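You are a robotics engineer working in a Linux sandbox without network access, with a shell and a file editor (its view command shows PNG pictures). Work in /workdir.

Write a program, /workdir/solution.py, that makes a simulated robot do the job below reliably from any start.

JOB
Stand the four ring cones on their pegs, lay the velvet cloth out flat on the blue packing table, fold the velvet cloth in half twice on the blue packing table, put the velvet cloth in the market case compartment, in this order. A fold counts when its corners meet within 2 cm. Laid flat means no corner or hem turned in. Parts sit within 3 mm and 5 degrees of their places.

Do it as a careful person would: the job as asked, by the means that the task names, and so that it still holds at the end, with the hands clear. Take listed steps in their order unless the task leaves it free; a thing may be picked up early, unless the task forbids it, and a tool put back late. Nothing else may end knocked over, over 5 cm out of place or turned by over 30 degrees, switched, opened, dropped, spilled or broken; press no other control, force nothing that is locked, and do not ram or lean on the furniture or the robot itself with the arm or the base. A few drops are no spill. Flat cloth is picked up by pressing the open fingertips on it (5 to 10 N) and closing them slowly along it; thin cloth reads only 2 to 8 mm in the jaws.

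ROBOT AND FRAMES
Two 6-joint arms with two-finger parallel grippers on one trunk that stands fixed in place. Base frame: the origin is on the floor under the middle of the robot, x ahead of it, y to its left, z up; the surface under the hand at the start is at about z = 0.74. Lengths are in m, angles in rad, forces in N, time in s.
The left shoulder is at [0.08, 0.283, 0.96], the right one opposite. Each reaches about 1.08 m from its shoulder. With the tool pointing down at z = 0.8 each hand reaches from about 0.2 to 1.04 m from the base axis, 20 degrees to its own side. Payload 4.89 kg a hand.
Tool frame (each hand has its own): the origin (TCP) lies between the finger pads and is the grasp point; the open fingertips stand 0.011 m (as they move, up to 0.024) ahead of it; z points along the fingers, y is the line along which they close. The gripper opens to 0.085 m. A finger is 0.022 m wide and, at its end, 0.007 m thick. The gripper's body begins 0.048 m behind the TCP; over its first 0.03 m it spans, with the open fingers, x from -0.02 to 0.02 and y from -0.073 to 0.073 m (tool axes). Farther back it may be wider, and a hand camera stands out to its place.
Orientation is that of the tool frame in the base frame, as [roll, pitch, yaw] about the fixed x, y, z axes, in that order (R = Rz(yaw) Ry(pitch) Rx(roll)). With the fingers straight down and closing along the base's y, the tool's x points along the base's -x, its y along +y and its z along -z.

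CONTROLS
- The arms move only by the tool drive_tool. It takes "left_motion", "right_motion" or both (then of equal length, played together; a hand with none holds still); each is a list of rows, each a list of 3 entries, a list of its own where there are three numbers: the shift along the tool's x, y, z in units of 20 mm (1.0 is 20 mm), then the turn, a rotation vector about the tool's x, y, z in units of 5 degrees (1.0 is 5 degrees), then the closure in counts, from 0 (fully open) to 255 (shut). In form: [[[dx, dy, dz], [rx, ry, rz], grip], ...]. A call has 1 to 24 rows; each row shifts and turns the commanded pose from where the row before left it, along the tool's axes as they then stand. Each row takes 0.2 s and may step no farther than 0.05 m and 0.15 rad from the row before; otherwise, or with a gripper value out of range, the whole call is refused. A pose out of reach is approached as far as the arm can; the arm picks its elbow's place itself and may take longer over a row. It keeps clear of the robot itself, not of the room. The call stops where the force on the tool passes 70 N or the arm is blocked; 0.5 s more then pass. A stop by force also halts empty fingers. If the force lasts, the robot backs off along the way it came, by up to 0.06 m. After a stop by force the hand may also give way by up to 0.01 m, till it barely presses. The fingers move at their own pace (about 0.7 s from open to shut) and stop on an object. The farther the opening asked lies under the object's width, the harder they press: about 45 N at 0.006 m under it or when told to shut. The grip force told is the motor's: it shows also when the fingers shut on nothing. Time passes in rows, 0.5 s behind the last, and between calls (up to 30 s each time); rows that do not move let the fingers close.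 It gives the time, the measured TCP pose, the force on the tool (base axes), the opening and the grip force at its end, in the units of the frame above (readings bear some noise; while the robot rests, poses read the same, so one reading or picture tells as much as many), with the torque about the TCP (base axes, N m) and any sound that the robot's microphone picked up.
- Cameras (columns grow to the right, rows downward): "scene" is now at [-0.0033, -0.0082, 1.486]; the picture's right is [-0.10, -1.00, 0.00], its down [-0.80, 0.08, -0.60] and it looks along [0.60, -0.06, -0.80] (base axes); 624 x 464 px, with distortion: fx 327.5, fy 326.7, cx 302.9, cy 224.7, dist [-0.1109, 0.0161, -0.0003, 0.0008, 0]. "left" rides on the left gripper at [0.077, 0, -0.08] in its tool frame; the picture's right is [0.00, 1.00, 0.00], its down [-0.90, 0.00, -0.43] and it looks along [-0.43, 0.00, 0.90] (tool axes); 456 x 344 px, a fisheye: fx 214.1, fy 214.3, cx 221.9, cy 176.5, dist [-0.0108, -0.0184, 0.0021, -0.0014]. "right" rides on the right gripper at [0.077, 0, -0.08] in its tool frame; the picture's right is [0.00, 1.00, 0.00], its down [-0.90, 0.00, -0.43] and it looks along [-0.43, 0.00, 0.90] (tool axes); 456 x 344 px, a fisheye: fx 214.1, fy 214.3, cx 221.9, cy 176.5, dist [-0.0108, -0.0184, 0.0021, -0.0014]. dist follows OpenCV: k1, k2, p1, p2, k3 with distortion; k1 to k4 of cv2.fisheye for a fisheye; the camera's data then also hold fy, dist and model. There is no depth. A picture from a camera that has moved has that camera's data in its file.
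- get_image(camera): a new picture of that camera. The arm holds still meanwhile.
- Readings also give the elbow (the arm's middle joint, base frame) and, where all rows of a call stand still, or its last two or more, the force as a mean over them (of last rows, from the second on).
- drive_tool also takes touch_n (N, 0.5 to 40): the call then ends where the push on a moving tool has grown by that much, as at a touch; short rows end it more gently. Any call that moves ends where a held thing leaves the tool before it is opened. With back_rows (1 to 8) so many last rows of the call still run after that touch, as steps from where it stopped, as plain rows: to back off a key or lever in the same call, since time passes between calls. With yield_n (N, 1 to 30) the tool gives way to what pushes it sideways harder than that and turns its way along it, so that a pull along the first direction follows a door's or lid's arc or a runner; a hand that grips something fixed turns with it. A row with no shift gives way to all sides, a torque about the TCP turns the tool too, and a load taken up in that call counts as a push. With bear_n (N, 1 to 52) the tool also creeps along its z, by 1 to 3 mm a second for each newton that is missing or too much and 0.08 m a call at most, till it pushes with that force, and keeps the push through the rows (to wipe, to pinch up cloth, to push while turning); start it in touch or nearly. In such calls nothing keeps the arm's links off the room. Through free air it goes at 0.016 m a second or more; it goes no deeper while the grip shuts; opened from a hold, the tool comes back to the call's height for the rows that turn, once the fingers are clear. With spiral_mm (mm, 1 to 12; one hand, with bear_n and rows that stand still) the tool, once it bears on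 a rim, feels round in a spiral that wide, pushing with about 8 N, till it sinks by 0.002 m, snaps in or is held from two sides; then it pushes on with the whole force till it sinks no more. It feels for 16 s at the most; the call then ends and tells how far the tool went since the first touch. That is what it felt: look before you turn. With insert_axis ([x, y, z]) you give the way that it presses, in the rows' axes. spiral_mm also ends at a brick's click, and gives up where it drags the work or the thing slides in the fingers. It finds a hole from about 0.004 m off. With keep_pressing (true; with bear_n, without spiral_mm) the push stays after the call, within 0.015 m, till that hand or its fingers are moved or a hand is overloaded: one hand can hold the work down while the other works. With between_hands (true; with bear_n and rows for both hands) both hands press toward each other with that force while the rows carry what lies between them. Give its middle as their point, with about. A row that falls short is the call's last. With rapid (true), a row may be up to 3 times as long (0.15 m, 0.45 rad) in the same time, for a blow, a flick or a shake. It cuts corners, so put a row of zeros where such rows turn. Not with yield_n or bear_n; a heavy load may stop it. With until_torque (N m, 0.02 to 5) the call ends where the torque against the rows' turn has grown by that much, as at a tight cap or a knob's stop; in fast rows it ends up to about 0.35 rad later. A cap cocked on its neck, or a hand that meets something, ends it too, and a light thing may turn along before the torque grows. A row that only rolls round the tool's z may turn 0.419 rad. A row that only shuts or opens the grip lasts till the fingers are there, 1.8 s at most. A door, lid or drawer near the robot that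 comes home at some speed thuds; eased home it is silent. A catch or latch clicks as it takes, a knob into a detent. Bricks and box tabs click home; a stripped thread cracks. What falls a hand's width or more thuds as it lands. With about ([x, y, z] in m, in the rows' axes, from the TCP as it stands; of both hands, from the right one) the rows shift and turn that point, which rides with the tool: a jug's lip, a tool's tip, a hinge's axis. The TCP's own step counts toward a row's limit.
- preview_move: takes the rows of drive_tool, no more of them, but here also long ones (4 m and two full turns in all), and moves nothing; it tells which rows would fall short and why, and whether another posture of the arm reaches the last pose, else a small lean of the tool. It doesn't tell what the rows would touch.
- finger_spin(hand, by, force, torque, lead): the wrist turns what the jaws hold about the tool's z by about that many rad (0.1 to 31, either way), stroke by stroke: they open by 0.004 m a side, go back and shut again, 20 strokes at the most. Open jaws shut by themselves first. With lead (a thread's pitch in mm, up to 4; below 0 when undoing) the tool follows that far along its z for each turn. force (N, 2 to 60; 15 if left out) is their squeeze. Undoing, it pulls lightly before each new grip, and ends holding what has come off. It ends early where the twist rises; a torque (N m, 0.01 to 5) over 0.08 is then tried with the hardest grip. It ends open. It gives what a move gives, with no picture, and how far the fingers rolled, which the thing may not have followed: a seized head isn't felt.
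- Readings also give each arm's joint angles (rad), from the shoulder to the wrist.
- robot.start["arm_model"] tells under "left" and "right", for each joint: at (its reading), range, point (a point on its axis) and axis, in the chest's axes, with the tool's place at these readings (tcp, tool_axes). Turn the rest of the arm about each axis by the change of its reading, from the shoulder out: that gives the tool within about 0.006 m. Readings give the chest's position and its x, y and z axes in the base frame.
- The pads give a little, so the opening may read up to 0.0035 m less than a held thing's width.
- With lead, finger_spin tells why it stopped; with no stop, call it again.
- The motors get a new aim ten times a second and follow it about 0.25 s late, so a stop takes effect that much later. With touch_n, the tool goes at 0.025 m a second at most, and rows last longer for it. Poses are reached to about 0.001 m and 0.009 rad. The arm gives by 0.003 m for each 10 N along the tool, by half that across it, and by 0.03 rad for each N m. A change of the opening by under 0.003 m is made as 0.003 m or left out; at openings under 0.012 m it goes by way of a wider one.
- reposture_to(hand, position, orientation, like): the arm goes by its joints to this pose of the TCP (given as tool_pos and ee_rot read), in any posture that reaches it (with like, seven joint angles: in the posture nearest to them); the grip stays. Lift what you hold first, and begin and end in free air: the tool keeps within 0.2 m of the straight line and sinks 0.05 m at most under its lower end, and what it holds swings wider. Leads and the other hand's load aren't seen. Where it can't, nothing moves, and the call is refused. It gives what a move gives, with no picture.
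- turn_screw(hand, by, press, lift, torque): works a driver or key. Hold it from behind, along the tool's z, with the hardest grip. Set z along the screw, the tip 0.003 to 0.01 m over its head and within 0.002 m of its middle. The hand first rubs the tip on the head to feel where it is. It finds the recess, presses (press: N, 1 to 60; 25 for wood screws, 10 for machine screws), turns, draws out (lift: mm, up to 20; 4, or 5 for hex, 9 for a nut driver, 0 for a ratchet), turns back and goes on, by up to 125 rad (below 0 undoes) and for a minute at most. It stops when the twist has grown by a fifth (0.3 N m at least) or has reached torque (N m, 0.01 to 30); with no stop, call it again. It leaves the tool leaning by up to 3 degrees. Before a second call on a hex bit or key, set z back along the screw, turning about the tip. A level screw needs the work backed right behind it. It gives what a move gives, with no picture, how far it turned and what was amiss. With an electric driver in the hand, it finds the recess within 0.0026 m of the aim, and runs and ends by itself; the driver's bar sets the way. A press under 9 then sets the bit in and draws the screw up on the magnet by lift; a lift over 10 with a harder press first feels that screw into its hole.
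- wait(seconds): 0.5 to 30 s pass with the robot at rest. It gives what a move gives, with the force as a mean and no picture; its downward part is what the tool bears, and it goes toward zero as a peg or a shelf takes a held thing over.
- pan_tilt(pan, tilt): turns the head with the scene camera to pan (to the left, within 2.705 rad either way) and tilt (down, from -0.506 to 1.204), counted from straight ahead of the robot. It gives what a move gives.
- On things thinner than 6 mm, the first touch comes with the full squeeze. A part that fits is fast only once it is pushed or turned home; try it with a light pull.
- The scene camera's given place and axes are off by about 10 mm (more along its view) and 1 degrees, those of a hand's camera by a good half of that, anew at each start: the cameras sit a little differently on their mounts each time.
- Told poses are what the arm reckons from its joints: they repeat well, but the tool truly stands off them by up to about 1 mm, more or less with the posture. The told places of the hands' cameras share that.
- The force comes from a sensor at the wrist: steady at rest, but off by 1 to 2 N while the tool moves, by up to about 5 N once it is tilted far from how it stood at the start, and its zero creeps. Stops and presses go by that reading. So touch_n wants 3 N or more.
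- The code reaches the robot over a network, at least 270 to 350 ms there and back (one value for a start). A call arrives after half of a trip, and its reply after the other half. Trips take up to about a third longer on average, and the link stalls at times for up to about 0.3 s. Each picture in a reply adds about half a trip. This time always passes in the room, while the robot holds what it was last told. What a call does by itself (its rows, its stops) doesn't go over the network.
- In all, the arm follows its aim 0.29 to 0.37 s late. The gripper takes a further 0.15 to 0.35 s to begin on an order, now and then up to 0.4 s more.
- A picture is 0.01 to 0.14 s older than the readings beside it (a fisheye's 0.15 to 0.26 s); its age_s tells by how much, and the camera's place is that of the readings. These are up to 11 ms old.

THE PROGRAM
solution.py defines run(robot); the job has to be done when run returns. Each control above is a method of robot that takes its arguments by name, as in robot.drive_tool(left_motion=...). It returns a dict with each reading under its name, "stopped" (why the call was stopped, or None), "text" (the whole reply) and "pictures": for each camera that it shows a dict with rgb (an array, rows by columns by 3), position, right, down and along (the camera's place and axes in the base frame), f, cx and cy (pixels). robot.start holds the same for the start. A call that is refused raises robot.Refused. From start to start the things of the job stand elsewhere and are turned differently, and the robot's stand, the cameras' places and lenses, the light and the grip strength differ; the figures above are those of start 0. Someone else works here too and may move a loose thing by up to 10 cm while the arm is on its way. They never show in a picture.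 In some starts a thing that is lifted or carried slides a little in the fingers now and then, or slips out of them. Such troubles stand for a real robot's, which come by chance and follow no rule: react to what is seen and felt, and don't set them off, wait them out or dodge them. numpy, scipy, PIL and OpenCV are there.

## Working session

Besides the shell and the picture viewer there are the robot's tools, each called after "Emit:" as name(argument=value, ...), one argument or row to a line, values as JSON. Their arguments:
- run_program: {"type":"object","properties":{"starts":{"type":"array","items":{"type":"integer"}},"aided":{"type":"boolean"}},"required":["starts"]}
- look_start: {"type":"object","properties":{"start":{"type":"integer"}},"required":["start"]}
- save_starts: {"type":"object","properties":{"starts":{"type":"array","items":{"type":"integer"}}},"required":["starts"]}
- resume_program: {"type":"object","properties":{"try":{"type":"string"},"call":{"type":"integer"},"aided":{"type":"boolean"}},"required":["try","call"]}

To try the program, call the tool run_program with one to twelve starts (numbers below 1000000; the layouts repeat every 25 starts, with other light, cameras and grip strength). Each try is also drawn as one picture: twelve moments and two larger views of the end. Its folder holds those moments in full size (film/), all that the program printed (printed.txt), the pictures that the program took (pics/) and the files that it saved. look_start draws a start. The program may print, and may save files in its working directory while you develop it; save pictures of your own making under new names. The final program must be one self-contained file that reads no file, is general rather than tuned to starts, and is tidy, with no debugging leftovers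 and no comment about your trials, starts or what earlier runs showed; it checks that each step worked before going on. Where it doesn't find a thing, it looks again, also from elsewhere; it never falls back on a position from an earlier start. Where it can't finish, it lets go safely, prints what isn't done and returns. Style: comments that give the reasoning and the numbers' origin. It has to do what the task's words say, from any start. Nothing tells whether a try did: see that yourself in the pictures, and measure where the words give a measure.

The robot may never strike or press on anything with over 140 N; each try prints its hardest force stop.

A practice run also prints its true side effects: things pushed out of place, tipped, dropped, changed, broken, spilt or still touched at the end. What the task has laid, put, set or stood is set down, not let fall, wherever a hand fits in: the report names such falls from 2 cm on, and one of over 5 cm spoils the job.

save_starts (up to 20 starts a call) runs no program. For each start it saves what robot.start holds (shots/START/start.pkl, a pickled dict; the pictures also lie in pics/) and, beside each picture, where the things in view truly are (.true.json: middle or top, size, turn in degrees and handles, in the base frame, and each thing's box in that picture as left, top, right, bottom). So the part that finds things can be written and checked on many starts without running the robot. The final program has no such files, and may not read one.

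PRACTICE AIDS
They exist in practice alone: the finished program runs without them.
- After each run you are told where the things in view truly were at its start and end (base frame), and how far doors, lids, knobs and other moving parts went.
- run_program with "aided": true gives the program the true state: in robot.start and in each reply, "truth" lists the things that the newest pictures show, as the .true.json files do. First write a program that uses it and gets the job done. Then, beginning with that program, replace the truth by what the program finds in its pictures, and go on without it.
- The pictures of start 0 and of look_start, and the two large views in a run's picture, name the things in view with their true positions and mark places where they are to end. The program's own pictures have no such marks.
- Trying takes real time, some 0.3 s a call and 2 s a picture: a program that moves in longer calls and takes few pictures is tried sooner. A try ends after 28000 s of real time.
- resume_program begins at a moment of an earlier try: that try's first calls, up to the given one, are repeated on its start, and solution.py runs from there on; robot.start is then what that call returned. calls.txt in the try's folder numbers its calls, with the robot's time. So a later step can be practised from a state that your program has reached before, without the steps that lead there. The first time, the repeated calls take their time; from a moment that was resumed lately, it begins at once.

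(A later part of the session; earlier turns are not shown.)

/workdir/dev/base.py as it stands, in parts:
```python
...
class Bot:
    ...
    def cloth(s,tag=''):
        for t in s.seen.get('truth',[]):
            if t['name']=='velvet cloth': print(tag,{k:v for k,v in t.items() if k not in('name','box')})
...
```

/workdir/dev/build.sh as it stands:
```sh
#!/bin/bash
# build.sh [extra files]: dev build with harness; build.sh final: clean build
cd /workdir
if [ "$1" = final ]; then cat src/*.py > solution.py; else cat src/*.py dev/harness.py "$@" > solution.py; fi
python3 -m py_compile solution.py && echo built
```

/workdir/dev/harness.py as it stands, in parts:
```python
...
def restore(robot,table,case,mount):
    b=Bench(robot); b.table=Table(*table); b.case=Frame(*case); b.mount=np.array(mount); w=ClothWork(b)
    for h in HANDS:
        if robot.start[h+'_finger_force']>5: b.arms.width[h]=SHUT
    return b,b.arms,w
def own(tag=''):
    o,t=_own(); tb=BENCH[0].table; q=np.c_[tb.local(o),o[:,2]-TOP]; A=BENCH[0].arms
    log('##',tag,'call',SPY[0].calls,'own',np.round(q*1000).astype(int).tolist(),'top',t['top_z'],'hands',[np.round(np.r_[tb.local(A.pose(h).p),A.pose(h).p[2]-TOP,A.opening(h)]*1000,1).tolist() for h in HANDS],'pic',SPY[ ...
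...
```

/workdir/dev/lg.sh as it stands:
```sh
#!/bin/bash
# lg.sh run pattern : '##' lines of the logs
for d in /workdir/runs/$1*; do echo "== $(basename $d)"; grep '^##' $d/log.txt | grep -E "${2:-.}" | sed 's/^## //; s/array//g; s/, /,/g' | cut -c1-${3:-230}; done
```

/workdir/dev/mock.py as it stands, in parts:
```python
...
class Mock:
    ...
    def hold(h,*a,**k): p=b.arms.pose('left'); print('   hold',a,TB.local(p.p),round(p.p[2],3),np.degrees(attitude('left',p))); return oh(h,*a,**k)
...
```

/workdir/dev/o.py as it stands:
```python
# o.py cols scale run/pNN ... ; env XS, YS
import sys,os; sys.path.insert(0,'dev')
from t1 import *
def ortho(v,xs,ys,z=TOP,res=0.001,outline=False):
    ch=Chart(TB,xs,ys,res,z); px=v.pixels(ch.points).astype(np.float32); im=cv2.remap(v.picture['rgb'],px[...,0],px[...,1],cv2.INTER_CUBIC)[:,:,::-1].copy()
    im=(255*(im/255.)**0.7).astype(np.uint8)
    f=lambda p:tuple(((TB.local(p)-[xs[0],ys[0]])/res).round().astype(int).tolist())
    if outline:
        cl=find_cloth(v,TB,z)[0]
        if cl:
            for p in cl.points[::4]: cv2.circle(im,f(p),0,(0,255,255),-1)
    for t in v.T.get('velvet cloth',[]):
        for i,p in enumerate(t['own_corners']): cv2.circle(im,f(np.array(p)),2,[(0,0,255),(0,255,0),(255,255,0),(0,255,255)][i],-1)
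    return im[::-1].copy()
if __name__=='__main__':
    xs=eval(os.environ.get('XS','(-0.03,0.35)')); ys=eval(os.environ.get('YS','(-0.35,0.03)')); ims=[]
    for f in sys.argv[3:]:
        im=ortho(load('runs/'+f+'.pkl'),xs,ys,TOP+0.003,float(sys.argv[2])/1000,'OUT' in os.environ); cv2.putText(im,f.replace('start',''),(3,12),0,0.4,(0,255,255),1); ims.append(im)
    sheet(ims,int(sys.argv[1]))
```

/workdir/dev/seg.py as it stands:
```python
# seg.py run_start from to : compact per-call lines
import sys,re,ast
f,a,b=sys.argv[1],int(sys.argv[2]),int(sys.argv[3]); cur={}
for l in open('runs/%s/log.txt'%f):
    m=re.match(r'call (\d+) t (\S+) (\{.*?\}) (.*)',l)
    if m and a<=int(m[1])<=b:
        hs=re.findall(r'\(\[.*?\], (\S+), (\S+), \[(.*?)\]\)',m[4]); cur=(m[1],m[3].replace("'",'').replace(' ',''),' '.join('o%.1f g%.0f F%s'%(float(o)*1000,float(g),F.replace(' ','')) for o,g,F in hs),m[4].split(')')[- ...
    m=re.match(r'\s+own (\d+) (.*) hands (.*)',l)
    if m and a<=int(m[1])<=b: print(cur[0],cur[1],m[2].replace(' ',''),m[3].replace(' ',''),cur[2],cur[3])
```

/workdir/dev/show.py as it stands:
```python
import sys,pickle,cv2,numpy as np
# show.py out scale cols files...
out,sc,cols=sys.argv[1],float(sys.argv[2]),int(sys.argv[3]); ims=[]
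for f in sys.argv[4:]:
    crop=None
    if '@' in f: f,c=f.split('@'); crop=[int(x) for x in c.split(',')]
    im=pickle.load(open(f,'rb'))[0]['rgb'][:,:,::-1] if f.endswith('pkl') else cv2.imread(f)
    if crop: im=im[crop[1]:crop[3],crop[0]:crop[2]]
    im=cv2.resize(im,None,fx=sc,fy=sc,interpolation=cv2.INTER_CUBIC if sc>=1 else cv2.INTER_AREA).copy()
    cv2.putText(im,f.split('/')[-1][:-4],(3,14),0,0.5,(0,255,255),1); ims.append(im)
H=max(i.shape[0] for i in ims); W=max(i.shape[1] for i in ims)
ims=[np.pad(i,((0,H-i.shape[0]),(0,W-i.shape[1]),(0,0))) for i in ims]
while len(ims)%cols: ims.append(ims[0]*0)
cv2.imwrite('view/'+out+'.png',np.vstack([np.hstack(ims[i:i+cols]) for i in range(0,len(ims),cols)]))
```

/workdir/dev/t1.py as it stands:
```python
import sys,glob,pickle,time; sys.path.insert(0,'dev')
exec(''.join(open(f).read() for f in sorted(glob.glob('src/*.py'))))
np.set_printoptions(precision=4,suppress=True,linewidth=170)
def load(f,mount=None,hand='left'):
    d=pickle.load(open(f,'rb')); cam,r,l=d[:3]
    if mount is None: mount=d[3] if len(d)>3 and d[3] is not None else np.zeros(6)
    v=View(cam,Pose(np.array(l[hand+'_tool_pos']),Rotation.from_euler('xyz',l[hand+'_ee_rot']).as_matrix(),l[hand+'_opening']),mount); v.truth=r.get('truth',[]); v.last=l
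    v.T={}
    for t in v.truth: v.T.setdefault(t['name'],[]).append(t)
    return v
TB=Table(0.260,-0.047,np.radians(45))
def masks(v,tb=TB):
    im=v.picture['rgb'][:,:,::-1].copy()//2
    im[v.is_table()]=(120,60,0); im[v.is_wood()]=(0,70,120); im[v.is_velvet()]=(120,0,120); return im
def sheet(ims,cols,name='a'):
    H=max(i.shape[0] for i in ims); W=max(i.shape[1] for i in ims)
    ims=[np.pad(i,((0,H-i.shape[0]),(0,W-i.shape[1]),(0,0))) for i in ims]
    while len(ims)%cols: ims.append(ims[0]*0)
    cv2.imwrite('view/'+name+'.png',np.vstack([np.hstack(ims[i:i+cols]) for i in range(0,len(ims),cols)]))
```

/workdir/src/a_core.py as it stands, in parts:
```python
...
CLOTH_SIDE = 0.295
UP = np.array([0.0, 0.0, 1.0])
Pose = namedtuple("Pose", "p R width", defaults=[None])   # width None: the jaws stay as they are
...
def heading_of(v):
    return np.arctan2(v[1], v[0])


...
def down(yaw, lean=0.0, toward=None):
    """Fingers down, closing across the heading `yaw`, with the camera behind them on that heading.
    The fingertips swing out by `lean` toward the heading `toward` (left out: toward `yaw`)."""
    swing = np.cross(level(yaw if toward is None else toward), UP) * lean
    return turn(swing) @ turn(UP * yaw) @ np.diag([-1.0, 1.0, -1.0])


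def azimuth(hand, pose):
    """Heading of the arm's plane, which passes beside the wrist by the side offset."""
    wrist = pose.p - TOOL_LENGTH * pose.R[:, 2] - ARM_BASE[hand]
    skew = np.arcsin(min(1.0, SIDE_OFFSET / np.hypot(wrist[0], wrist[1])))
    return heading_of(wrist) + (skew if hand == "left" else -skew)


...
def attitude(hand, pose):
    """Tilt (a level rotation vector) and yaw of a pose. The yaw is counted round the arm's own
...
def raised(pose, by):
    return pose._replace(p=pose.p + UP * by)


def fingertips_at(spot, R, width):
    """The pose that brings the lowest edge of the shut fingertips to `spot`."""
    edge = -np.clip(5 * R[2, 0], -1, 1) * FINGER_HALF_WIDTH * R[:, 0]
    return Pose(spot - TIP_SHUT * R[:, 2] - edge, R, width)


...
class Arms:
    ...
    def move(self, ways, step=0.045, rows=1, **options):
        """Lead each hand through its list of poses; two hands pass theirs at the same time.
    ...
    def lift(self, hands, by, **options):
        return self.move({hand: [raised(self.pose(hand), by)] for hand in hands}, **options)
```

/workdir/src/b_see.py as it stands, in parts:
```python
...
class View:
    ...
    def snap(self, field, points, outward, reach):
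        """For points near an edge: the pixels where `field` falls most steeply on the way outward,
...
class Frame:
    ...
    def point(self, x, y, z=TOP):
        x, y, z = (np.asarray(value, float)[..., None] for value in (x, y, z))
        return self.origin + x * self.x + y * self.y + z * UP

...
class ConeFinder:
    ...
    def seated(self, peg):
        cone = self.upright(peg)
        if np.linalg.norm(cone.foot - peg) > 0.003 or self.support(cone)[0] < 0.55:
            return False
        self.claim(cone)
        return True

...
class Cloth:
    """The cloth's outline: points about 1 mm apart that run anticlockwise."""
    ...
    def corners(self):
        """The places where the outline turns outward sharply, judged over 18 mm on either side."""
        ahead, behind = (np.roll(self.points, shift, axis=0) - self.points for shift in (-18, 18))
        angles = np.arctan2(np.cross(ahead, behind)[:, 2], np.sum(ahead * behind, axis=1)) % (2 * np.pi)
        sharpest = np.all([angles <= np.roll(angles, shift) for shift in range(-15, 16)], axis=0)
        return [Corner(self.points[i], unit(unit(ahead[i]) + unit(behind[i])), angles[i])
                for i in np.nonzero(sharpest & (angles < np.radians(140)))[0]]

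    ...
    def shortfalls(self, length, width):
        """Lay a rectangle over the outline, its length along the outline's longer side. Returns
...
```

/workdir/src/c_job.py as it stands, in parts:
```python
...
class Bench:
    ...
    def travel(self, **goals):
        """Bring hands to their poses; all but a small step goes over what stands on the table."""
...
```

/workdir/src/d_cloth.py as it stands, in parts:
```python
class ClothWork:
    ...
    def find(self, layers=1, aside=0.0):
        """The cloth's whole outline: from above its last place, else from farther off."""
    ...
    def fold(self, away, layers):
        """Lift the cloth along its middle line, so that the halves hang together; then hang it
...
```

View /workdir/view/a.png

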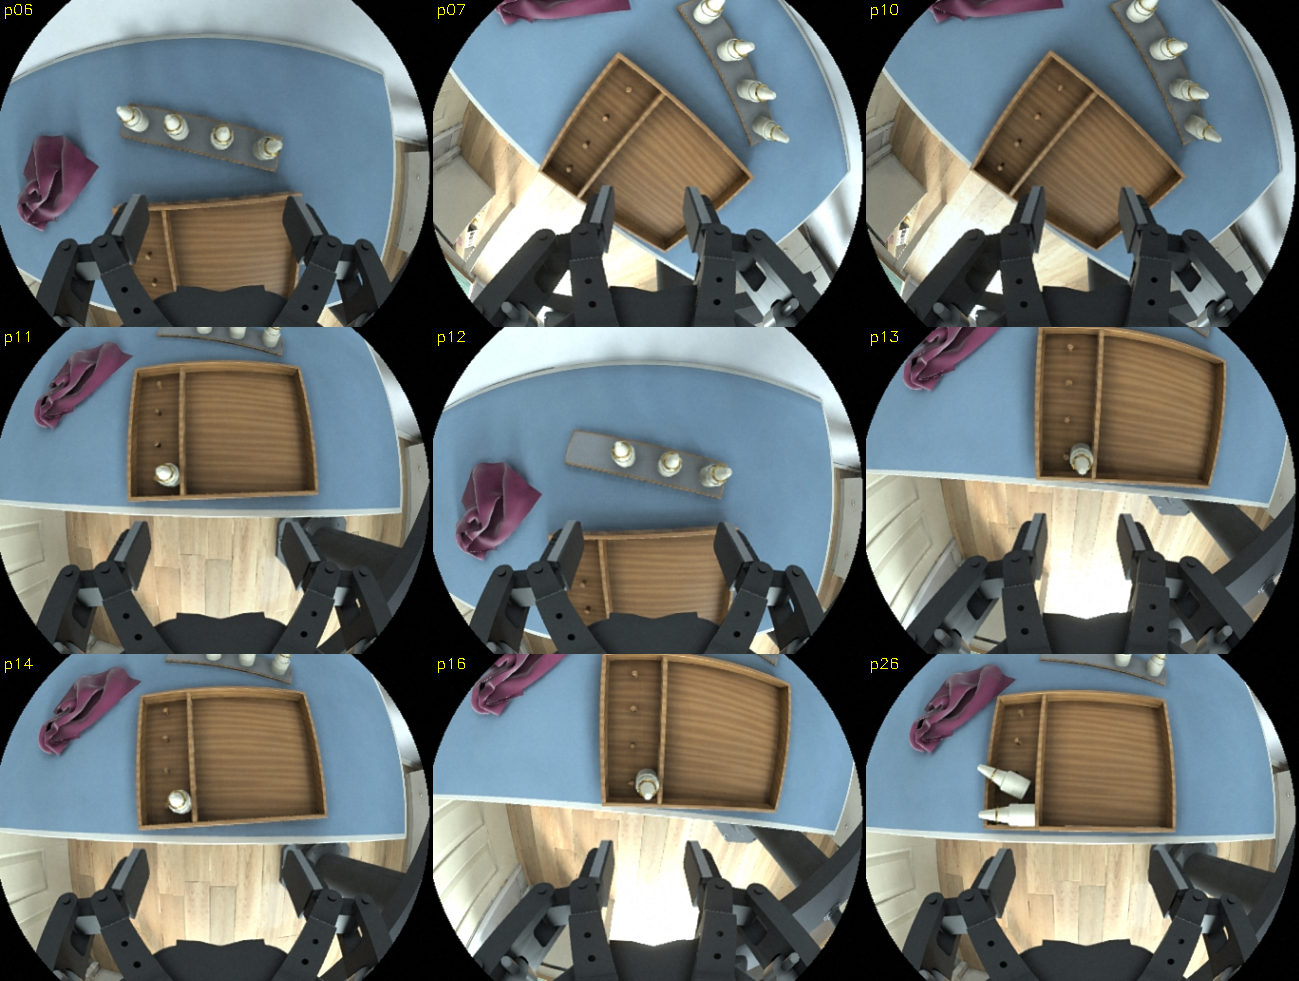

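```bash
cd /workdir; R=runs/021_start18; S=runs/021_start19; python3 dev/show.py a 0.72 4 $R/p07.pkl $R/p08.pkl $R/p11.pkl $R/p13.pkl $R/p47.pkl $S/p08.pkl $S/p09.pkl $S/p11.pkl $S/p14.pkl $S/p17.pkl runs/021_start23/p11.pkl runs/021_start23/p12.pkl runs/021_start23/p16.pkl runs/021_start23/p18.pkl runs/021_start2/p08.pkl runs/021_start5/p08.pkl;  grep -v '^    own' $R/log.txt | sed -n 16,44p | sed 's/table.*pic/pic/' | cut -c1-200; for s in 19 23 5 2; do echo == $s; grep -E '^## (survey|take|seat|cones)' runs/021_start$s/log.txt | sed 's/^## //; s/, /,/g' | cut -c1-150; done
```

```text
call 17 t 36.6 {} ([0.8721, 0.0789, 0.9502], 0.0464, 0.1, [-0.8, -0.2, -0.3]) 
call 19 t 38.6 {} ([0.8936, 0.0709, 0.8523], 0.0464, 0.1, [-0.5, -0.2, 0.2]) 
call 20 t 42.4 {'touch_n': 6} ([0.8937, 0.0702, 0.7812], 0.0464, 0.1, [-0.1, 0.0, 0.3]) 
call 21 t 44.5 {} ([0.8938, 0.0703, 0.7814], 0.0296, 41.9, [-0.1, 0.1, -0.2]) 
## take err ([-0.3, 0.2, -1.0], 0, 0)
call 22 t 48.2 {} ([0.645, 0.2751, 0.8307], 0.0144, 41.1, [-1.4, -1.8, 1.3]) stopped in row 14 (left hand): the held thing left the tool; the commanded pose is now the measured one
## cones, trying again: stopped in row 14 (left hand): the held thing left the tool; the commanded pose is now the measured one
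call 23 t 49.8 {} ([0.6448, 0.275, 0.8308], 0.046, 0.2, [-0.7, -0.2, 0.0]) ([0.2799, -0.2699, 1.0498], 0.085, 0.1, [0.3, 0.1, 0.1]) 
call 24 t 51.3 {} ([0.6451, 0.2751, 0.9495], 0.046, 0.0, [-0.2, 0.0, -0.3]) ([0.2802, -0.2697, 1.0496], 0.085, 0.1, [0.3, 0.4, -0.2]) 
call 25 t 52.4 {} ([0.2801, -0.2697, 1.0497], 0.085, 0.0, [0.1, 0.2, 0.1]) 
call 26 t 54.6 {} ([0.5666, 0.2657, 0.9349], 0.085, 0.1, [-0.2, 0.4, -0.3]) 
## case [0.6598 0.1871 0.7127] pic 9
## case err [0.8423 0.1397] 0.8
call 28 t 57.9 {} ([0.7654, 0.0826, 0.9338], 0.085, 0.0, [-0.1, 0.8, 0.0]) 
## survey 0 [([-1.2, 0.1, 0.0], 0, 0), ([1.9, 0.3, 0.0], 0, 0), ([0.7, 0.2, 0.0], 0, 0), ([0.5, 1.4, 0.0], 0, 0)] pic 10
call 30 t 61.6 {} ([0.8482, 0.026, 0.9508], 0.0464, 0.0, [-0.3, 0.4, 0.5]) 
call 32 t 63.7 {} ([0.8497, 0.0262, 0.8517], 0.0464, 0.1, [-0.3, 0.1, 0.0]) 
call 33 t 67.4 {'touch_n': 6} ([0.8484, 0.0263, 0.7819], 0.0464, 0.0, [0.0, -0.3, 0.8]) 
call 34 t 69.5 {} ([0.8484, 0.0263, 0.7819], 0.03, 42.1, [0.1, -0.4, 0.6]) 
## take err ([-0.2, 1.9, 0.0], 0, 0)
call 35 t 73.9 {} ([0.6838, 0.3109, 0.8188], 0.0296, 42.0, [-0.3, -0.5, 0.3]) 
call 36 t 76.0 {'touch_n': 4} ([0.683, 0.3109, 0.7949], 0.0296, 41.9, [-1.1, 0.2, 0.9]) stopped in row 7 (left hand): the force on the tool changed by as much as was asked; the commanded pose now lies
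call 37 t 79.4 {'bear_n': 6} ([0.6834, 0.3107, 0.79], 0.0296, 41.4, [-0.5, 0.0, 0.2]) 
call 38 t 97.5 {'bear_n': 8, 'spiral_mm': 5} ([0.6823, 0.316, 0.7804], 0.0296, 41.7, [-5.7, -1.2, 9.1]) the left tool went since the first touch: [-0.0014, 0.0051, -0.0003]
## seat err [-0.6837  5.7649 -1.6   ]
call 39 t 99.6 {} ([0.6822, 0.3158, 0.7804], 0.0452, 0.1, [-0.7, -0.4, -0.3]) 
call 40 t 101.1 {} ([0.6828, 0.3166, 0.8529], 0.0456, 0.0, [-0.2, -0.2, -0.4]) 
call 41 t 103.4 {} ([0.5951, 0.2941, 0.9342], 0.085, 0.0, [-0.5, 0.7, -0.3]) 
## case [0.6611 0.1911 0.7262] pic 12
== 19
survey 0 [([-0.4,1.3,0.0],0,0),([-2.4,1.9,0.0],0,0),([4.4,6.0,41.9],46,0)] pic 7
take err ([-0.9,0.1,0.0],0,0)
seat err [ 0.3986  0.4455 -0.6   ]
survey 1 [([-0.4,1.2,0.0],0,0),([-0.7,3.7,58.3],80,0)] pic 10
take err ([0.2,0.0,0.0],0,0)
seat err [-0.3289 -0.1148  0.    ]
survey 2 [([-7.6,1.1,55.6],76,0)] pic 13
cones,trying again: the fallen cone is no longer where it was
survey 2 [([-5.9,1.6,61.1],33,0)] pic 18
cones,trying again: the fallen cone is no longer where it was
survey 2 [([-2.2,0.5,0.0],0,0),([-3.6,0.8,0.0],0,0)] pic 23
take err ([-2.2,0.5,0.0],0,0)
seat err [ 2.495  -1.9347 -0.8   ]
survey 3 [([-2.4,0.4,0.0],0,0)] pic 26
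take err ([-0.9,0.4,0.0],0,0)
seat err [ 0.3633 -0.2591 -0.3   ]
survey 4 [] pic 28
== 23
survey 0 [([-18.9,-9.5,-31.2],92,0),([-0.5,2.4,0.0],0,0),([0.0,1.5,0.0],0,0),([-4.6,2.6,0.0],0,0)] pic 7
take err ([1.1,1.1,0.0],0,0)
cones,trying again: stopped in row 17 (left hand): the held thing left the tool; the commanded pose is now the measured one
survey 0 [([-5.8,2.8,0.0],0,0),([0.7,1.3,0.0],0,0),([0.4,1.2,0.0],0,0)] pic 10
take err ([-0.4,0.6,0.0],0,0)
seat err [0.3639 0.2299 0.    ]
survey 1 [([-3.3,2.8,12.5],87,90),([-0.5,1.6,0.0],0,0),([-1.1,2.5,0.0],0,0)] pic 13
take err ([-0.9,-0.1,0.0],0,1)
seat err [ 0.8254 -0.6035 -0.7   ]
survey 2 [([-2.7,5.5,23.6],69,90),([-0.0,1.0,0.0],0,0)] pic 16
take err ([-1.4,0.9,0.0],0,0)
seat err [ 0.6468 -0.4484 -0.7   ]
survey 3 [([-2.5,4.4,20.4],71,90)] pic 19
take err ([14.1,-7.2,20.3],0,90)
survey 3 [([-1.2,0.0,0.0],0,0)] pic 26
take err ([-1.4,2.4,0.0],0,0)
seat err [ 0.2493 -0.3123  0.3   ]
survey 2 [([-0.4,0.4,0.0],0,0)] pic 29
take err ([-0.9,-0.1,0.0],0,0)
seat err [ 0.3484 -0.3864  1.1   ]
survey 4 [] pic 31
== 5
survey 0 [([-2.9,1.2,0.0],0,0),([-1.6,2.3,0.0],0,0),([-0.7,2.2,0.0],0,0),([-2.2,2.4,0.0],0,0)] pic 7
take err ([-0.8,2.3,0.0],0,0)
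seat err [ 0.3688 -0.0178 -0.1   ]
survey 1 [([-0.3,2.5,0.0],0,0),([-1.5,2.6,0.0],0,0),([-1.6,3.0,0.0],0,0)] pic 10
take err ([-1.4,2.9,0.0],0,0)
seat err [ 0.6897 -0.0605  0.    ]
survey 2 [([-1.1,2.0,0.0],0,0),([-1.9,1.5,0.0],0,0)] pic 13
take err ([-0.2,1.1,0.0],0,0)
cones,trying again: stopped in row 6 (left hand): the held thing left the tool; the commanded pose is now the measured one
survey 2 [([-0.5,1.8,0.0],0,0),([-1.5,1.8,0.0],0,0)] pic 16
take err ([-2.7,3.3,0.0],0,0)
seat err [-1.9752  1.3183  2.2   ]
survey 3 [([-1.5,1.4,0.0],0,0)] pic 19
take err ([-0.7,0.8,0.0],0,0)
seat err [-0.1971  0.0517  0.    ]
survey 4 [] pic 21
== 2
survey 0 [([-2.5,1.1,0.0],0,0),([-4.0,0.1,0.0],0,0),([-2.8,2.3,0.0],0,0),([-3.3,2.2,0.0],0,0)] pic 7
take err ([-0.8,2.3,0.0],0,0)
cones,trying again: stopped in row 7 (left hand): the held thing left the tool; the commanded pose is now the measured one
survey 0 [([-1.6,1.0,0.0],0,0),([-2.0,0.1,0.0],0,0),([-2.4,0.7,0.0],0,0),([-2.4,1.1,0.0],0,0)] pic 10
take err ([-2.5,0.2,0.0],0,0)
seat err [ 0.4819  0.0181 -0.7   ]
survey 1 [([-2.6,1.6,0.0],0,0),([-2.3,0.7,0.0],0,0),([-1.5,2.1,0.0],0,0)] pic 13
take err ([-2.3,-0.5,0.0],0,0)
seat err [ 2.3129 -0.9062 -0.7   ]
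survey 2 [([-2.6,1.2,0.0],0,0),([-1.8,1.6,0.0],0,0)] pic 16
take err ([-3.3,-0.0,0.0],0,0)
seat err [ 1.6638 -2.4421  1.3   ]
survey 3 [([-1.7,1.2,0.0],0,0)] pic 19
take err ([-1.0,0.2,0.0],0,0)
seat err [ 0.4603 -0.2055  0.1   ]
survey 4 [] pic 21
```

View /workdir/view/a.png

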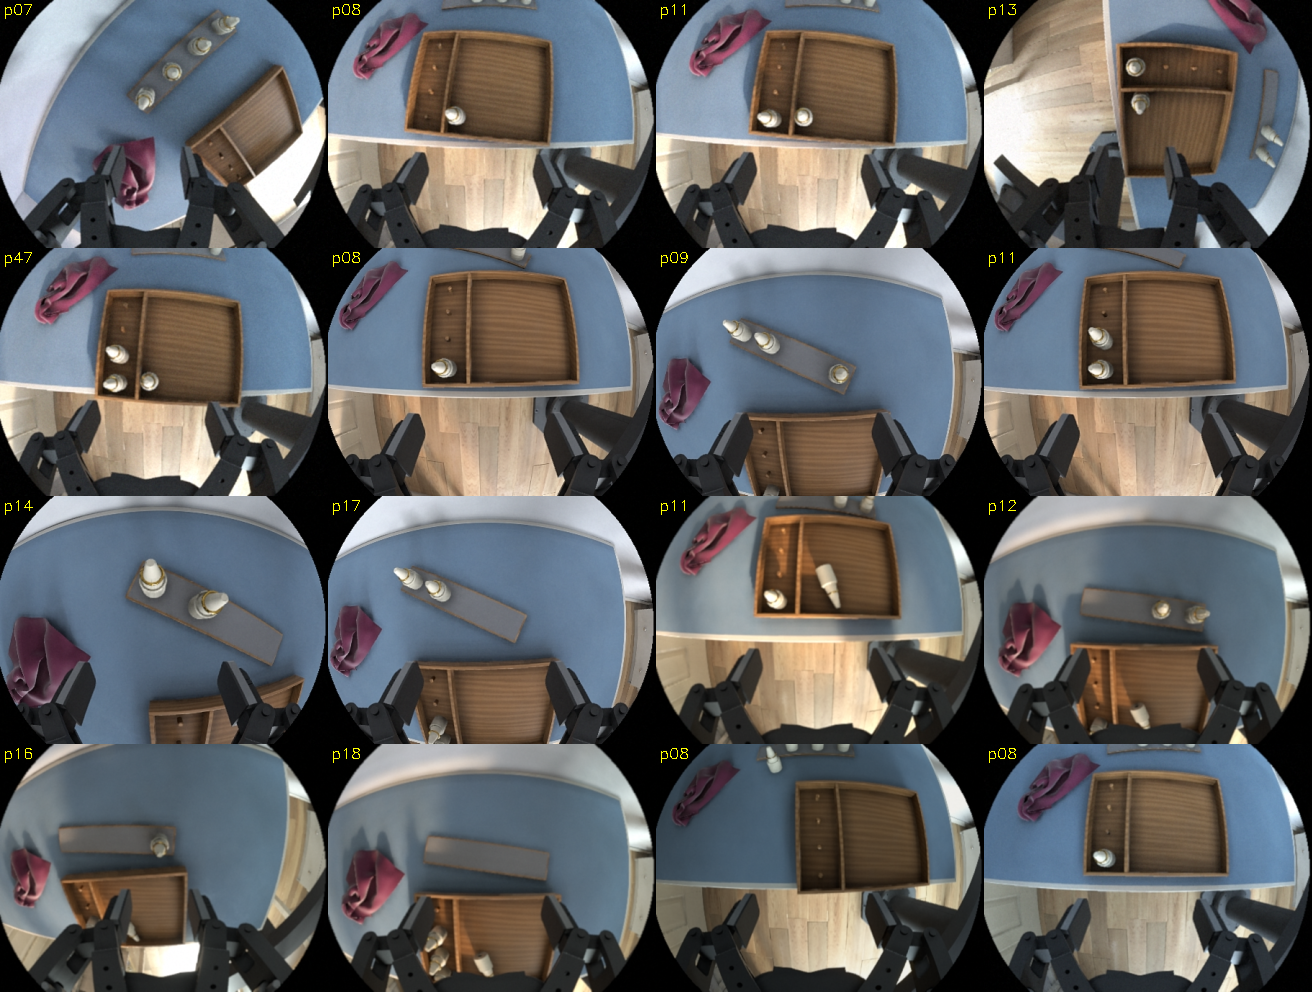

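```bash
cd /workdir; for s in "17 194 204" "22 175 185" "5 191 201"; do set -- $s; echo == $1; python3 dev/seg.py 021_start$1 $2 $3 | cut -c1-200; done; R=021_start; XS="(0.15,0.53)" YS="(-0.3,0.03)" python3 dev/o.py 3 0.9 ${R}17/p40 ${R}22/p39 ${R}5/p42 ${R}24/p39 ${R}19/p52 ${R}23/p53
```

```text
== 17
195 {} [[51,-49,1],[50,-67,7],[68,-48,5],[67,-40,1]] [[181,-68,41],[171,-179,41]] o43.1 g0 F-1.3,0.3,0.5 o42.8 g0 F-0.7,-0.1,0.1 
196 {bear_n:7} [[51,-49,1],[50,-67,7],[68,-48,4],[67,-40,1]] [[181,-70,27],[172,-176,26]] o43.7 g1 F-3.0,1.7,5.4 o43.7 g2 F-0.2,-2.4,8.7 
197 {bear_n:7} [[62,-51,1],[62,-67,7],[89,-45,5],[79,-42,1]] [[181,-71,30],[172,-175,29]] o12.9 g8 F-0.6,-0.7,6.6 o10.9 g2 F-2.3,1.2,7.6 
198 {} [[63,-51,1],[62,-70,7],[96,-44,3],[79,-42,1]] [[181,-72,30],[171,-175,29]] o9.5 g24 F0.3,-0.6,8.1 o7.3 g10 F-4.1,0.9,8.6 
199 {} [[77,-59,61],[76,-80,63],[88,-47,103],[101,-51,75]] [[101,-71,206],[91,-175,205]] o9.2 g23 F-0.7,-0.2,0.0 o4.8 g27 F-2.1,-0.1,-1.2 
200 {} [[271,-82,22],[266,-108,17],[299,-72,28],[312,-77,7]] [[384,-86,40],[389,-190,40]] o8.7 g22 F0.8,0.1,0.6 o4.8 g27 F-3.2,0.7,2.6 
201 {} [[263,-85,7],[260,-109,11],[288,-74,12],[284,-75,7]] [[384,-85,40],[390,-190,39]] o43.7 g0 F-0.6,1.3,0.1 o44.0 g0 F-1.5,0.2,0.0 
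202 {} [[263,-85,7],[261,-109,11],[289,-74,12],[284,-75,7]] [[383,-86,140],[389,-190,139]] o44.0 g0 F-1.5,1.5,-0.4 o44.0 g0 F-1.5,-0.9,-0.3 
203 {} [[263,-85,7],[261,-109,11],[289,-74,12],[284,-75,7]] [[383,-85,140],[-143,-169,309]] o85.1 g0 F-0.8,0.0,-1.1 
204 {} [[263,-85,7],[261,-109,11],[289,-74,12],[284,-75,7]] [[134,-8,224],[-143,-169,309]] o84.8 g0 F-1.1,2.0,0.3 
== 22
176 {} [[48,-48,1],[47,-48,4],[52,-42,8],[64,-40,1]] [[173,-62,42],[172,-169,41]] o43.9 g0 F1.2,0.5,0.2 o43.2 g0 F0.1,-0.3,1.2 
177 {bear_n:7} [[48,-48,1],[47,-48,4],[53,-41,6],[65,-40,1]] [[173,-65,28],[173,-168,33]] o43.9 g0 F0.4,2.1,5.5 o43.2 g0 F0.0,-0.7,0.8 
178 {bear_n:7} [[58,-52,1],[57,-52,6],[69,-41,6],[74,-42,1]] [[173,-65,30],[173,-166,28]] o11.2 g3 F2.2,-0.3,7.6 o9.9 g2 F-1.1,0.2,6.3 
179 {} [[58,-52,1],[57,-52,6],[74,-40,5],[74,-42,1]] [[175,-66,30],[172,-167,28]] o4.4 g34 F4.0,0.3,8.5 o8.2 g15 F-2.0,0.8,6.3 
180 {} [[70,-90,45],[76,-57,68],[77,-46,85],[108,-75,45]] [[94,-66,206],[93,-166,206]] o4.1 g35 F1.1,0.1,0.0 o8.2 g14 F-1.2,-0.3,0.2 
181 {} [[249,-118,7],[265,-79,8],[278,-64,9],[290,-101,7]] [[382,-82,40],[384,-182,39]] o4.1 g35 F1.4,0.0,1.2 o8.2 g14 F-0.5,-0.2,1.3 
182 {} [[244,-117,7],[254,-82,8],[265,-69,9],[287,-102,7]] [[382,-82,40],[384,-182,39]] o43.9 g0 F0.9,0.3,0.5 o43.9 g0 F0.4,-0.4,0.7 
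183 {} [[244,-117,7],[254,-82,8],[264,-70,10],[287,-102,7]] [[382,-83,140],[384,-182,138]] o44.5 g0 F0.9,0.1,0.2 o43.9 g0 F0.2,-0.6,0.8 
184 {} [[244,-117,7],[254,-82,8],[264,-70,10],[287,-102,7]] [[382,-82,140],[-144,-172,309]] o85.3 g0 F-0.5,0.1,0.3 
185 {} [[244,-117,7],[254,-82,8],[264,-70,10],[287,-102,7]] [[132,-5,223],[-144,-173,310]] o83.3 g0 F1.8,0.5,0.1 
== 5
191 {} [[48,-33,1],[45,-45,7],[63,-27,4],[63,-31,1]] [[179,-60,41],[161,-170,41]] o44.3 g0 F-0.7,0.1,-0.4 o43.7 g0 F-0.1,-0.6,0.9 
192 {bear_n:7} [[48,-33,1],[45,-45,7],[63,-25,2],[63,-31,1]] [[179,-63,27],[162,-168,32]] o44.3 g1 F-0.5,1.0,5.1 o43.7 g1 F-0.1,-0.3,1.2 
193 {bear_n:7} [[62,-35,1],[58,-48,7],[77,-28,4],[77,-32,1]] [[179,-64,30],[162,-167,28]] o13.3 g18 F-1.5,-0.4,6.2 o9.9 g3 F-1.6,-0.6,7.7 
194 {} [[64,-34,1],[61,-47,8],[79,-29,2],[79,-32,1]] [[179,-65,30],[162,-167,28]] o8.4 g28 F1.0,-3.6,8.0 o5.9 g9 F-2.0,1.6,7.7 
195 {} [[84,-42,63],[74,-61,63],[82,-46,79],[106,-40,76]] [[99,-65,206],[82,-168,205]] o8.1 g27 F0.9,-1.4,-1.1 o3.1 g45 F-1.8,1.4,-0.5 
196 {} [[341,-57,7],[318,-73,10],[325,-52,16],[359,-54,7]] [[425,-73,75],[426,-177,72]] o8.1 g26 F0.2,-1.9,-0.1 o3.1 g45 F-2.7,1.7,0.8 
197 {} [[346,-57,7],[340,-74,21],[354,-54,17],[356,-56,7]] [[460,-72,40],[461,-177,39]] o8.1 g27 F2.1,-2.8,0.6 o3.1 g45 F-3.2,2.1,2.4 
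198 {} [[340,-56,7],[337,-73,11],[350,-52,10],[355,-52,7]] [[461,-72,40],[461,-177,39]] o44.0 g0 F-0.6,0.1,0.2 o44.3 g0 F-0.5,0.3,1.0 
199 {} [[340,-56,7],[337,-73,11],[350,-52,10],[355,-52,7]] [[460,-71,140],[461,-177,138]] o44.0 g0 F0.0,1.0,-1.7 o44.3 g0 F-0.3,-0.3,0.5 
200 {} [[340,-56,7],[337,-73,11],[350,-52,10],[355,-52,7]] [[459,-72,140],[-145,-171,309]] o85.3 g0 F-0.5,0.1,0.2 
201 {} [[340,-56,7],[337,-73,11],[350,-52,10],[355,-52,7]] [[130,11,226],[-144,-171,309]] o83.1 g0 F-0.6,1.2,-1.1 
```

View /workdir/view/a.png

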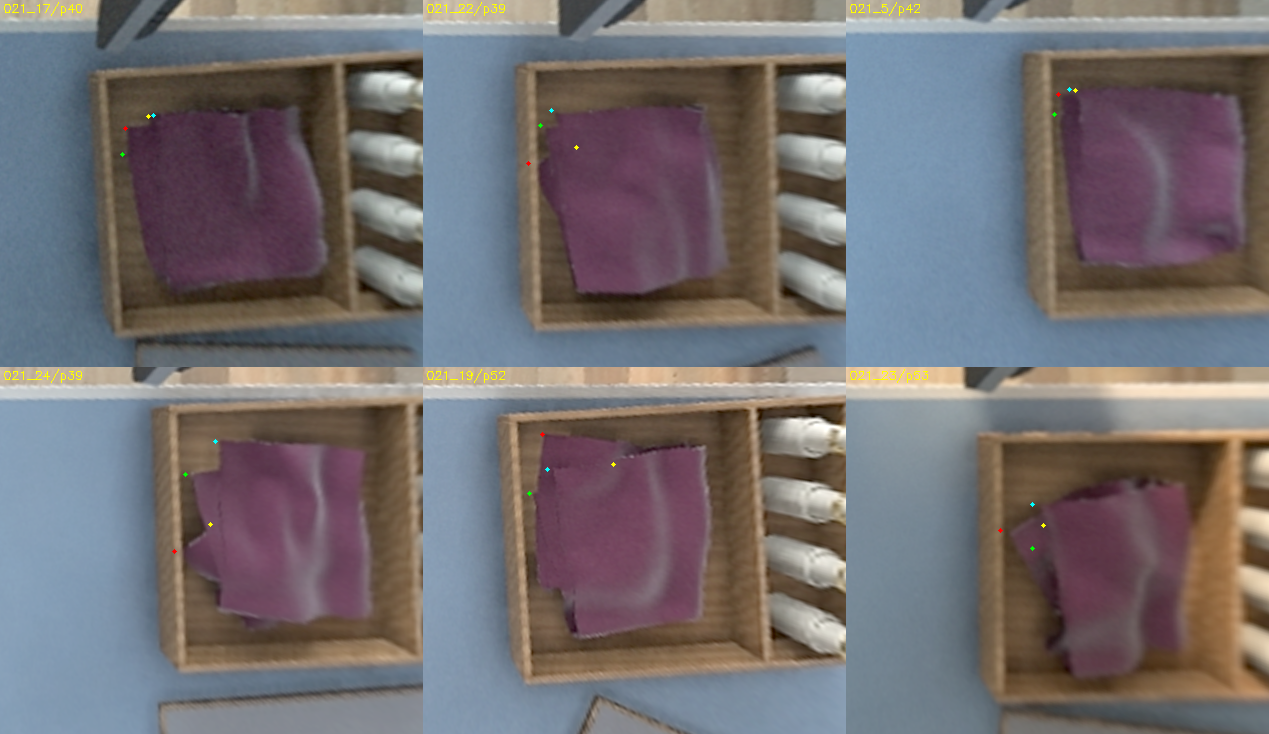

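```bash
cd /workdir
cat dev/x1.py; cat > dev/x3.py <<'E'
def dev_run(robot):
    b,A,w=restore(robot,[0.2605,-0.0473,0.7891],[0.746,0.272,0.785],[0.0015,0.0022,-0.0024,0.0078,0.0042,-0.0086]); T=b.table
    w.seen=Cloth(T.point([0.02,0.3,0.3,0.02,0.02],[-0.3,-0.3,0,0,-0.3])); cloth=w.find(); own('start')
    pts,out,short=cloth.shortfalls(CLOTH_SIDE,CLOTH_SIDE); i=np.argmax(pts@(T.x+T.y)); p,o=pts[i],out[i]
    R=down(heading_of(o)+np.pi/2) if abs(attitude('left',Pose(p,down(heading_of(o)+np.pi/2)))[2]-azimuth('left',Pose(p,down(0))))<2 else down(heading_of(o)-np.pi/2)
    W=0.044
    start,end=(fingertips_at(p-(ins+W/2+0.0035)*o+0.003*UP,R,W) for ins in (0.04,0.007))
    b.travel(left=raised(start,0.03)); A.move({'left':[start,end]},step=0.008); own('wiped')
    A.hold(['left'],rows=6,bear_n=5); own('pressed'); snap('left')
    A.hold(['left'],0.026,rows=4,bear_n=5); own('half'); snap('left')
    A.hold(['left'],W,rows=4,bear_n=5); own('opened'); snap('left')
    A.lift(['left'],0.04,step=0.02); own('lifted'); snap('left')
    w.fold(-T.x,1); w.find(2)
E
dev/build.sh dev/x3.py
```

```text
def dev_run(robot):
    b,A,w=restore(robot,[0.2605,-0.0473,0.7891],[0.746,0.272,0.785],[0.0015,0.0022,-0.0024,0.0078,0.0042,-0.0086]); T=b.table
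    c=T.point(0.302,-0.022); d=unit(T.x+T.y)
    R=down(heading_of(d)-np.pi/2,0.0)
    b.travel(left=Pose(c-d*0.0+UP*0.06+R[:,0]*0.0,R,OPEN)); snap('left'); own('before')
    R=down(heading_of(d)-np.pi/2)
    A.move({'left':[fingertips_at(c-0.07*d+UP*0.03,R,SHUT),fingertips_at(c-0.07*d+UP*0.004,R,SHUT)]},step=0.01)
    A.move({'left':[fingertips_at(c-0.02*d+UP*0.004,R,SHUT)]},step=0.006); own('mid'); snap('left')
    A.move({'left':[fingertips_at(c+0.02*d+UP*0.003,R,SHUT)]},step=0.006); own('end'); snap('left')
    A.lift(['left'],0.05); own('up'); snap('left')
    w.seen=Cloth(T.point([0.02,0.3,0.3,0.02,0.02],[-0.3,-0.3,-0.02,-0.02,-0.3]))
    cloth=w.find(); poses=w.across_pinch(cloth,T.y,0.5,0.018,0.05)
    b.travel(**{h:raised(p,0.06) for h,p in poses.items()}); A.move({h:[raised(p,0.001)] for h,p in poses.items()},step=0.02)
    A.hold(HANDS,rows=8,bear_n=7); own('bear'); snap('left','right')
    A.hold(HANDS,0.03,rows=3,bear_n=7); own('30'); snap('left','right')
    A.hold(HANDS,0.011,rows=3,bear_n=7); own('11'); snap('left','right')
    A.hold(HANDS,SHUT,rows=2); own('shut'); snap('left','right')
    m,s=w.pair(); w.carry(s,[m+0.03*UP],step=0.02); own('up3'); snap('left','right')
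    w.carry(s,[m+0.155*UP],step=0.02); own('up'); snap('left','right')
    w.carry(T.x,[T.point(0.162,0.04,0.915),T.point(0.162,0.04,0.785)],step=0.02); own('hang')
    w.carry(T.x,[T.point(0.162,0.0,0.775),T.point(0.162,-0.18,0.772)],step=0.02); own('on'); snap('left','right')
    A.hold(HANDS,0.04); own('open'); snap('left','right')
    w.let_go(-T.y); w.find(2)
built
```

Emit:
resume_program(
  try="runs/019_start5",
  call=115,
  aided=true,
)

```text
start 5: the program ran to its end; ended at 388 s after 31 calls; force stops 0; side effects: none; picture: runs/022_start5/film.png
truly, at the start (base frame, m): market case middle [0.671, 0.18, 0.756], turned -135.0 degrees; ring cone middle [0.9, 0.088, 0.786], turned 141.0 degrees; ring cone middle [0.859, 0.038, 0.786], turned 141.0 degrees; ring cone middle [0.819, -0.012, 0.786], turned 141.0 degrees; ring cone middle [0.778, -0.061, 0.786], turned 141.0 degrees; velvet cloth middle [0.949, 0.301, 0.755], its own corners [[0.97, 0.364, 0.741], [0.883, 0.323, 0.741], [0.879, 0.163, 0.741], [1.029, 0.34, 0.741]], 35% lying open; blue packing table top [0.902, 0.23, 0.74], turned 135.0 degrees; market case compartment top [0.643, 0.152, 0.746], turned -135.0 degrees; grey cone board middle [0.839, 0.013, 0.743], turned -129.0 degrees
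truly, at the end (base frame, m): market case middle [0.746, 0.272, 0.756], turned -135.0 degrees; ring cone middle [0.76, 0.397, 0.786], turned 178.0 degrees; ring cone middle [0.797, 0.36, 0.786], turned 175.0 degrees; ring cone middle [0.834, 0.323, 0.786], turned 176.0 degrees; ring cone middle [0.87, 0.287, 0.786], turned 137.0 degrees; velvet cloth middle [0.466, -0.083, 0.743], its own corners [[0.537, -0.233, 0.741], [0.518, -0.235, 0.741], [0.307, -0.026, 0.742], [0.315, -0.034, 0.741]], 52% lying open; blue packing table top [0.902, 0.23, 0.74], turned 135.0 degrees; market case compartment top [0.719, 0.245, 0.746], turned -135.0 degrees
```

```bash
cd /workdir; dev/lg.sh 022 . 200; R=runs/022_start5; python3 dev/show.py a 1.2 4 $R/p01.pkl@100,60,370,260 $R/p02.pkl@100,60,370,260 $R/p03.pkl@100,60,370,260 $R/p04.pkl@100,60,370,260;  cp view/a.png view/b.png; python3 dev/o.py 3 1.15 022_start5/p00 022_start5/p05 022_start5/p07; python3 -c "
import cv2,numpy as np
a,b=cv2.imread('view/a.png'),cv2.imread('view/b.png'); W=max(a.shape[1],b.shape[1]); cv2.imwrite('view/a.png',np.vstack([np.pad(i,((0,0),(0,W-i.shape[1]),(0,0))) for i in (b,a)]))"; python3 dev/seg.py 022_start5 17 29 | cut -c1-200
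```

```text
== 022_start5
find call 3 own [[306,-319,1],[13,-319,1],[8,-23,2],[288,-33,20]] open 1.0 top 0.76 quad [[295,-22],[8,-21],[20,-317],[306,-315]] sides [287,297,286,293] miss 0.015 area 0.0847 pic 0
start call 3 own [[306,-319,1],[13,-319,1],[8,-23,2],[288,-33,20]] top 0.76 hands [[160.4,35.5,223.8,85.3],[-143.6,-170.6,309.8,85.3]] pic 1
wiped call 5 own [[306,-319,1],[13,-319,1],[8,-23,2],[300,-27,3]] top 0.749 hands [[282.0,-44.0,27.2,42.8],[-143.7,-170.4,309.8,85.3]] pic 1
pressed call 6 own [[306,-319,1],[13,-319,1],[8,-23,2],[300,-27,0]] top 0.749 hands [[281.7,-44.3,23.5,43.1],[-143.7,-170.4,309.8,85.3]] pic 1
half call 8 own [[310,-316,2],[14,-318,1],[8,-23,1],[295,-34,0]] top 0.754 hands [[281.7,-45.0,25.2,24.8],[-143.7,-170.4,309.8,85.3]] pic 2
opened call 10 own [[310,-316,2],[14,-318,1],[8,-23,1],[302,-25,0]] top 0.75 hands [[281.6,-44.0,23.1,44.3],[-143.7,-170.4,309.8,85.3]] pic 3
lifted call 12 own [[310,-316,2],[14,-318,1],[8,-23,1],[301,-25,2]] top 0.75 hands [[282.0,-43.8,62.2,44.3],[-143.6,-170.4,309.8,85.3]] pic 4
find call 15 own [[310,-316,2],[14,-318,1],[8,-23,1],[301,-25,2]] open 0.99 top 0.75 quad [[300,-19],[8,-22],[20,-316],[309,-311]] sides [292,294,289,292] miss 0.008 area 0.0853 pic 5
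pinch call 22 own [[285,-322,1],[38,-322,1],[24,-25,1],[285,-25,4]] open 0.88 top 0.762 
fold call 28 own [[63,-327,1],[48,-315,1],[48,-18,2],[48,-29,1]] open 0.52 top 0.763 
find call 31 own [[63,-327,1],[48,-315,1],[48,-18,2],[48,-29,1]] open 0.52 top 0.763 quad [[193,-21],[45,-18],[52,-319],[196,-311]] sides [148,302,143,290] miss 0.009 area 0.0430 pic 7
real 189 t 387.4
17 {} [[310,-316,2],[14,-318,1],[8,-23,1],[301,-25,2]] [[155,-39,87],[164,-295,88]] o48.7 g0 F-0.3,-0.2,-0.5 o50.5 g0 F0.0,-0.4,0.1 
19 {} [[310,-316,2],[14,-318,1],[8,-23,1],[301,-25,2]] [[154,-39,31],[164,-296,31]] o48.7 g0 F0.0,-0.1,0.4 o50.5 g0 F-0.4,-0.8,0.2 
20 {bear_n:7} [[310,-316,2],[14,-318,1],[8,-23,1],[301,-25,2]] [[154,-39,22],[164,-296,22]] o49.3 g1 F-1.7,0.6,7.9 o50.5 g1 F-0.7,-0.4,6.0 
21 {bear_n:7} [[292,-319,1],[35,-321,1],[25,-23,1],[285,-23,4]] [[154,-39,26],[165,-297,26]] o9.3 g2 F-0.8,0.0,6.9 o8.7 g1 F-1.7,-0.5,6.9 
22 {} [[285,-322,1],[38,-322,1],[24,-25,1],[285,-25,4]] [[155,-39,26],[164,-296,25]] o2.5 g45 F-1.1,2.1,11.9 o3.1 g5 F-0.8,-0.7,6.1 
23 {} [[169,-323,30],[161,-313,19],[142,-16,20],[164,-27,21]] [[154,-38,177],[164,-297,178]] o2.5 g45 F-0.5,0.7,-1.5 o2.5 g44 F-0.7,-0.7,-1.1 
24 {} [[-15,-326,-45],[-22,-315,-56],[-21,-17,-58],[-10,-29,-58]] [[55,-39,34],[55,-297,35]] o2.5 g45 F-0.7,-0.3,0.1 o2.5 g45 F-0.7,-1.0,0.2 
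25 {} [[63,-327,1],[49,-316,1],[48,-18,2],[48,-29,1]] [[180,-39,33],[181,-297,33]] o2.5 g45 F-1.1,-0.1,-0.2 o2.5 g45 F-0.5,-0.7,-0.2 
26 {} [[63,-327,1],[48,-315,1],[48,-18,2],[48,-29,1]] [[180,-39,33],[181,-297,33]] o40.3 g0 F-0.8,0.2,-0.2 o40.3 g0 F-0.4,-0.7,-0.5 
27 {} [[63,-327,1],[48,-315,1],[48,-18,2],[48,-29,1]] [[210,-39,112],[211,-297,113]] o40.3 g0 F-0.3,0.6,-0.5 o40.3 g0 F-0.7,0.4,-0.8 
28 {} [[63,-327,1],[48,-315,1],[48,-18,2],[48,-29,1]] [[210,-39,112],[-144,-170,309]] o84.9 g0 F0.1,-0.2,-0.6 
29 {} [[63,-327,1],[48,-315,1],[48,-18,2],[48,-29,1]] [[162,14,224],[-144,-170,309]] o81.2 g0 F0.8,1.0,-0.8 
```

View /workdir/view/a.png

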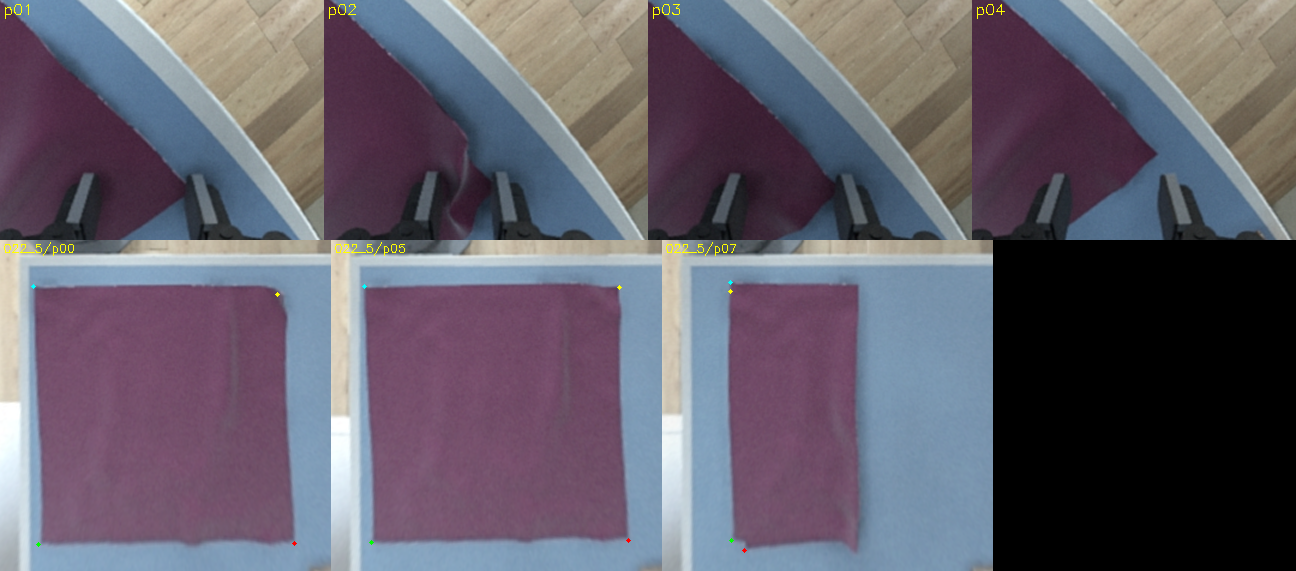

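```bash
cd /workdir; R=runs/020_start5; ls $R/*.pkl | wc -l; C=@120,110,330,260; python3 dev/show.py a 1.55 4 $R/p07.pkl$C $R/p09.pkl$C $R/p11.pkl$C $R/p13.pkl$C $R/p08.pkl$C $R/p10.pkl$C $R/p12.pkl$C $R/p14.pkl$C $R/p15.pkl$C $R/p16.pkl$C $R/p17.pkl$C $R/p18.pkl$C
```

```text
22
```

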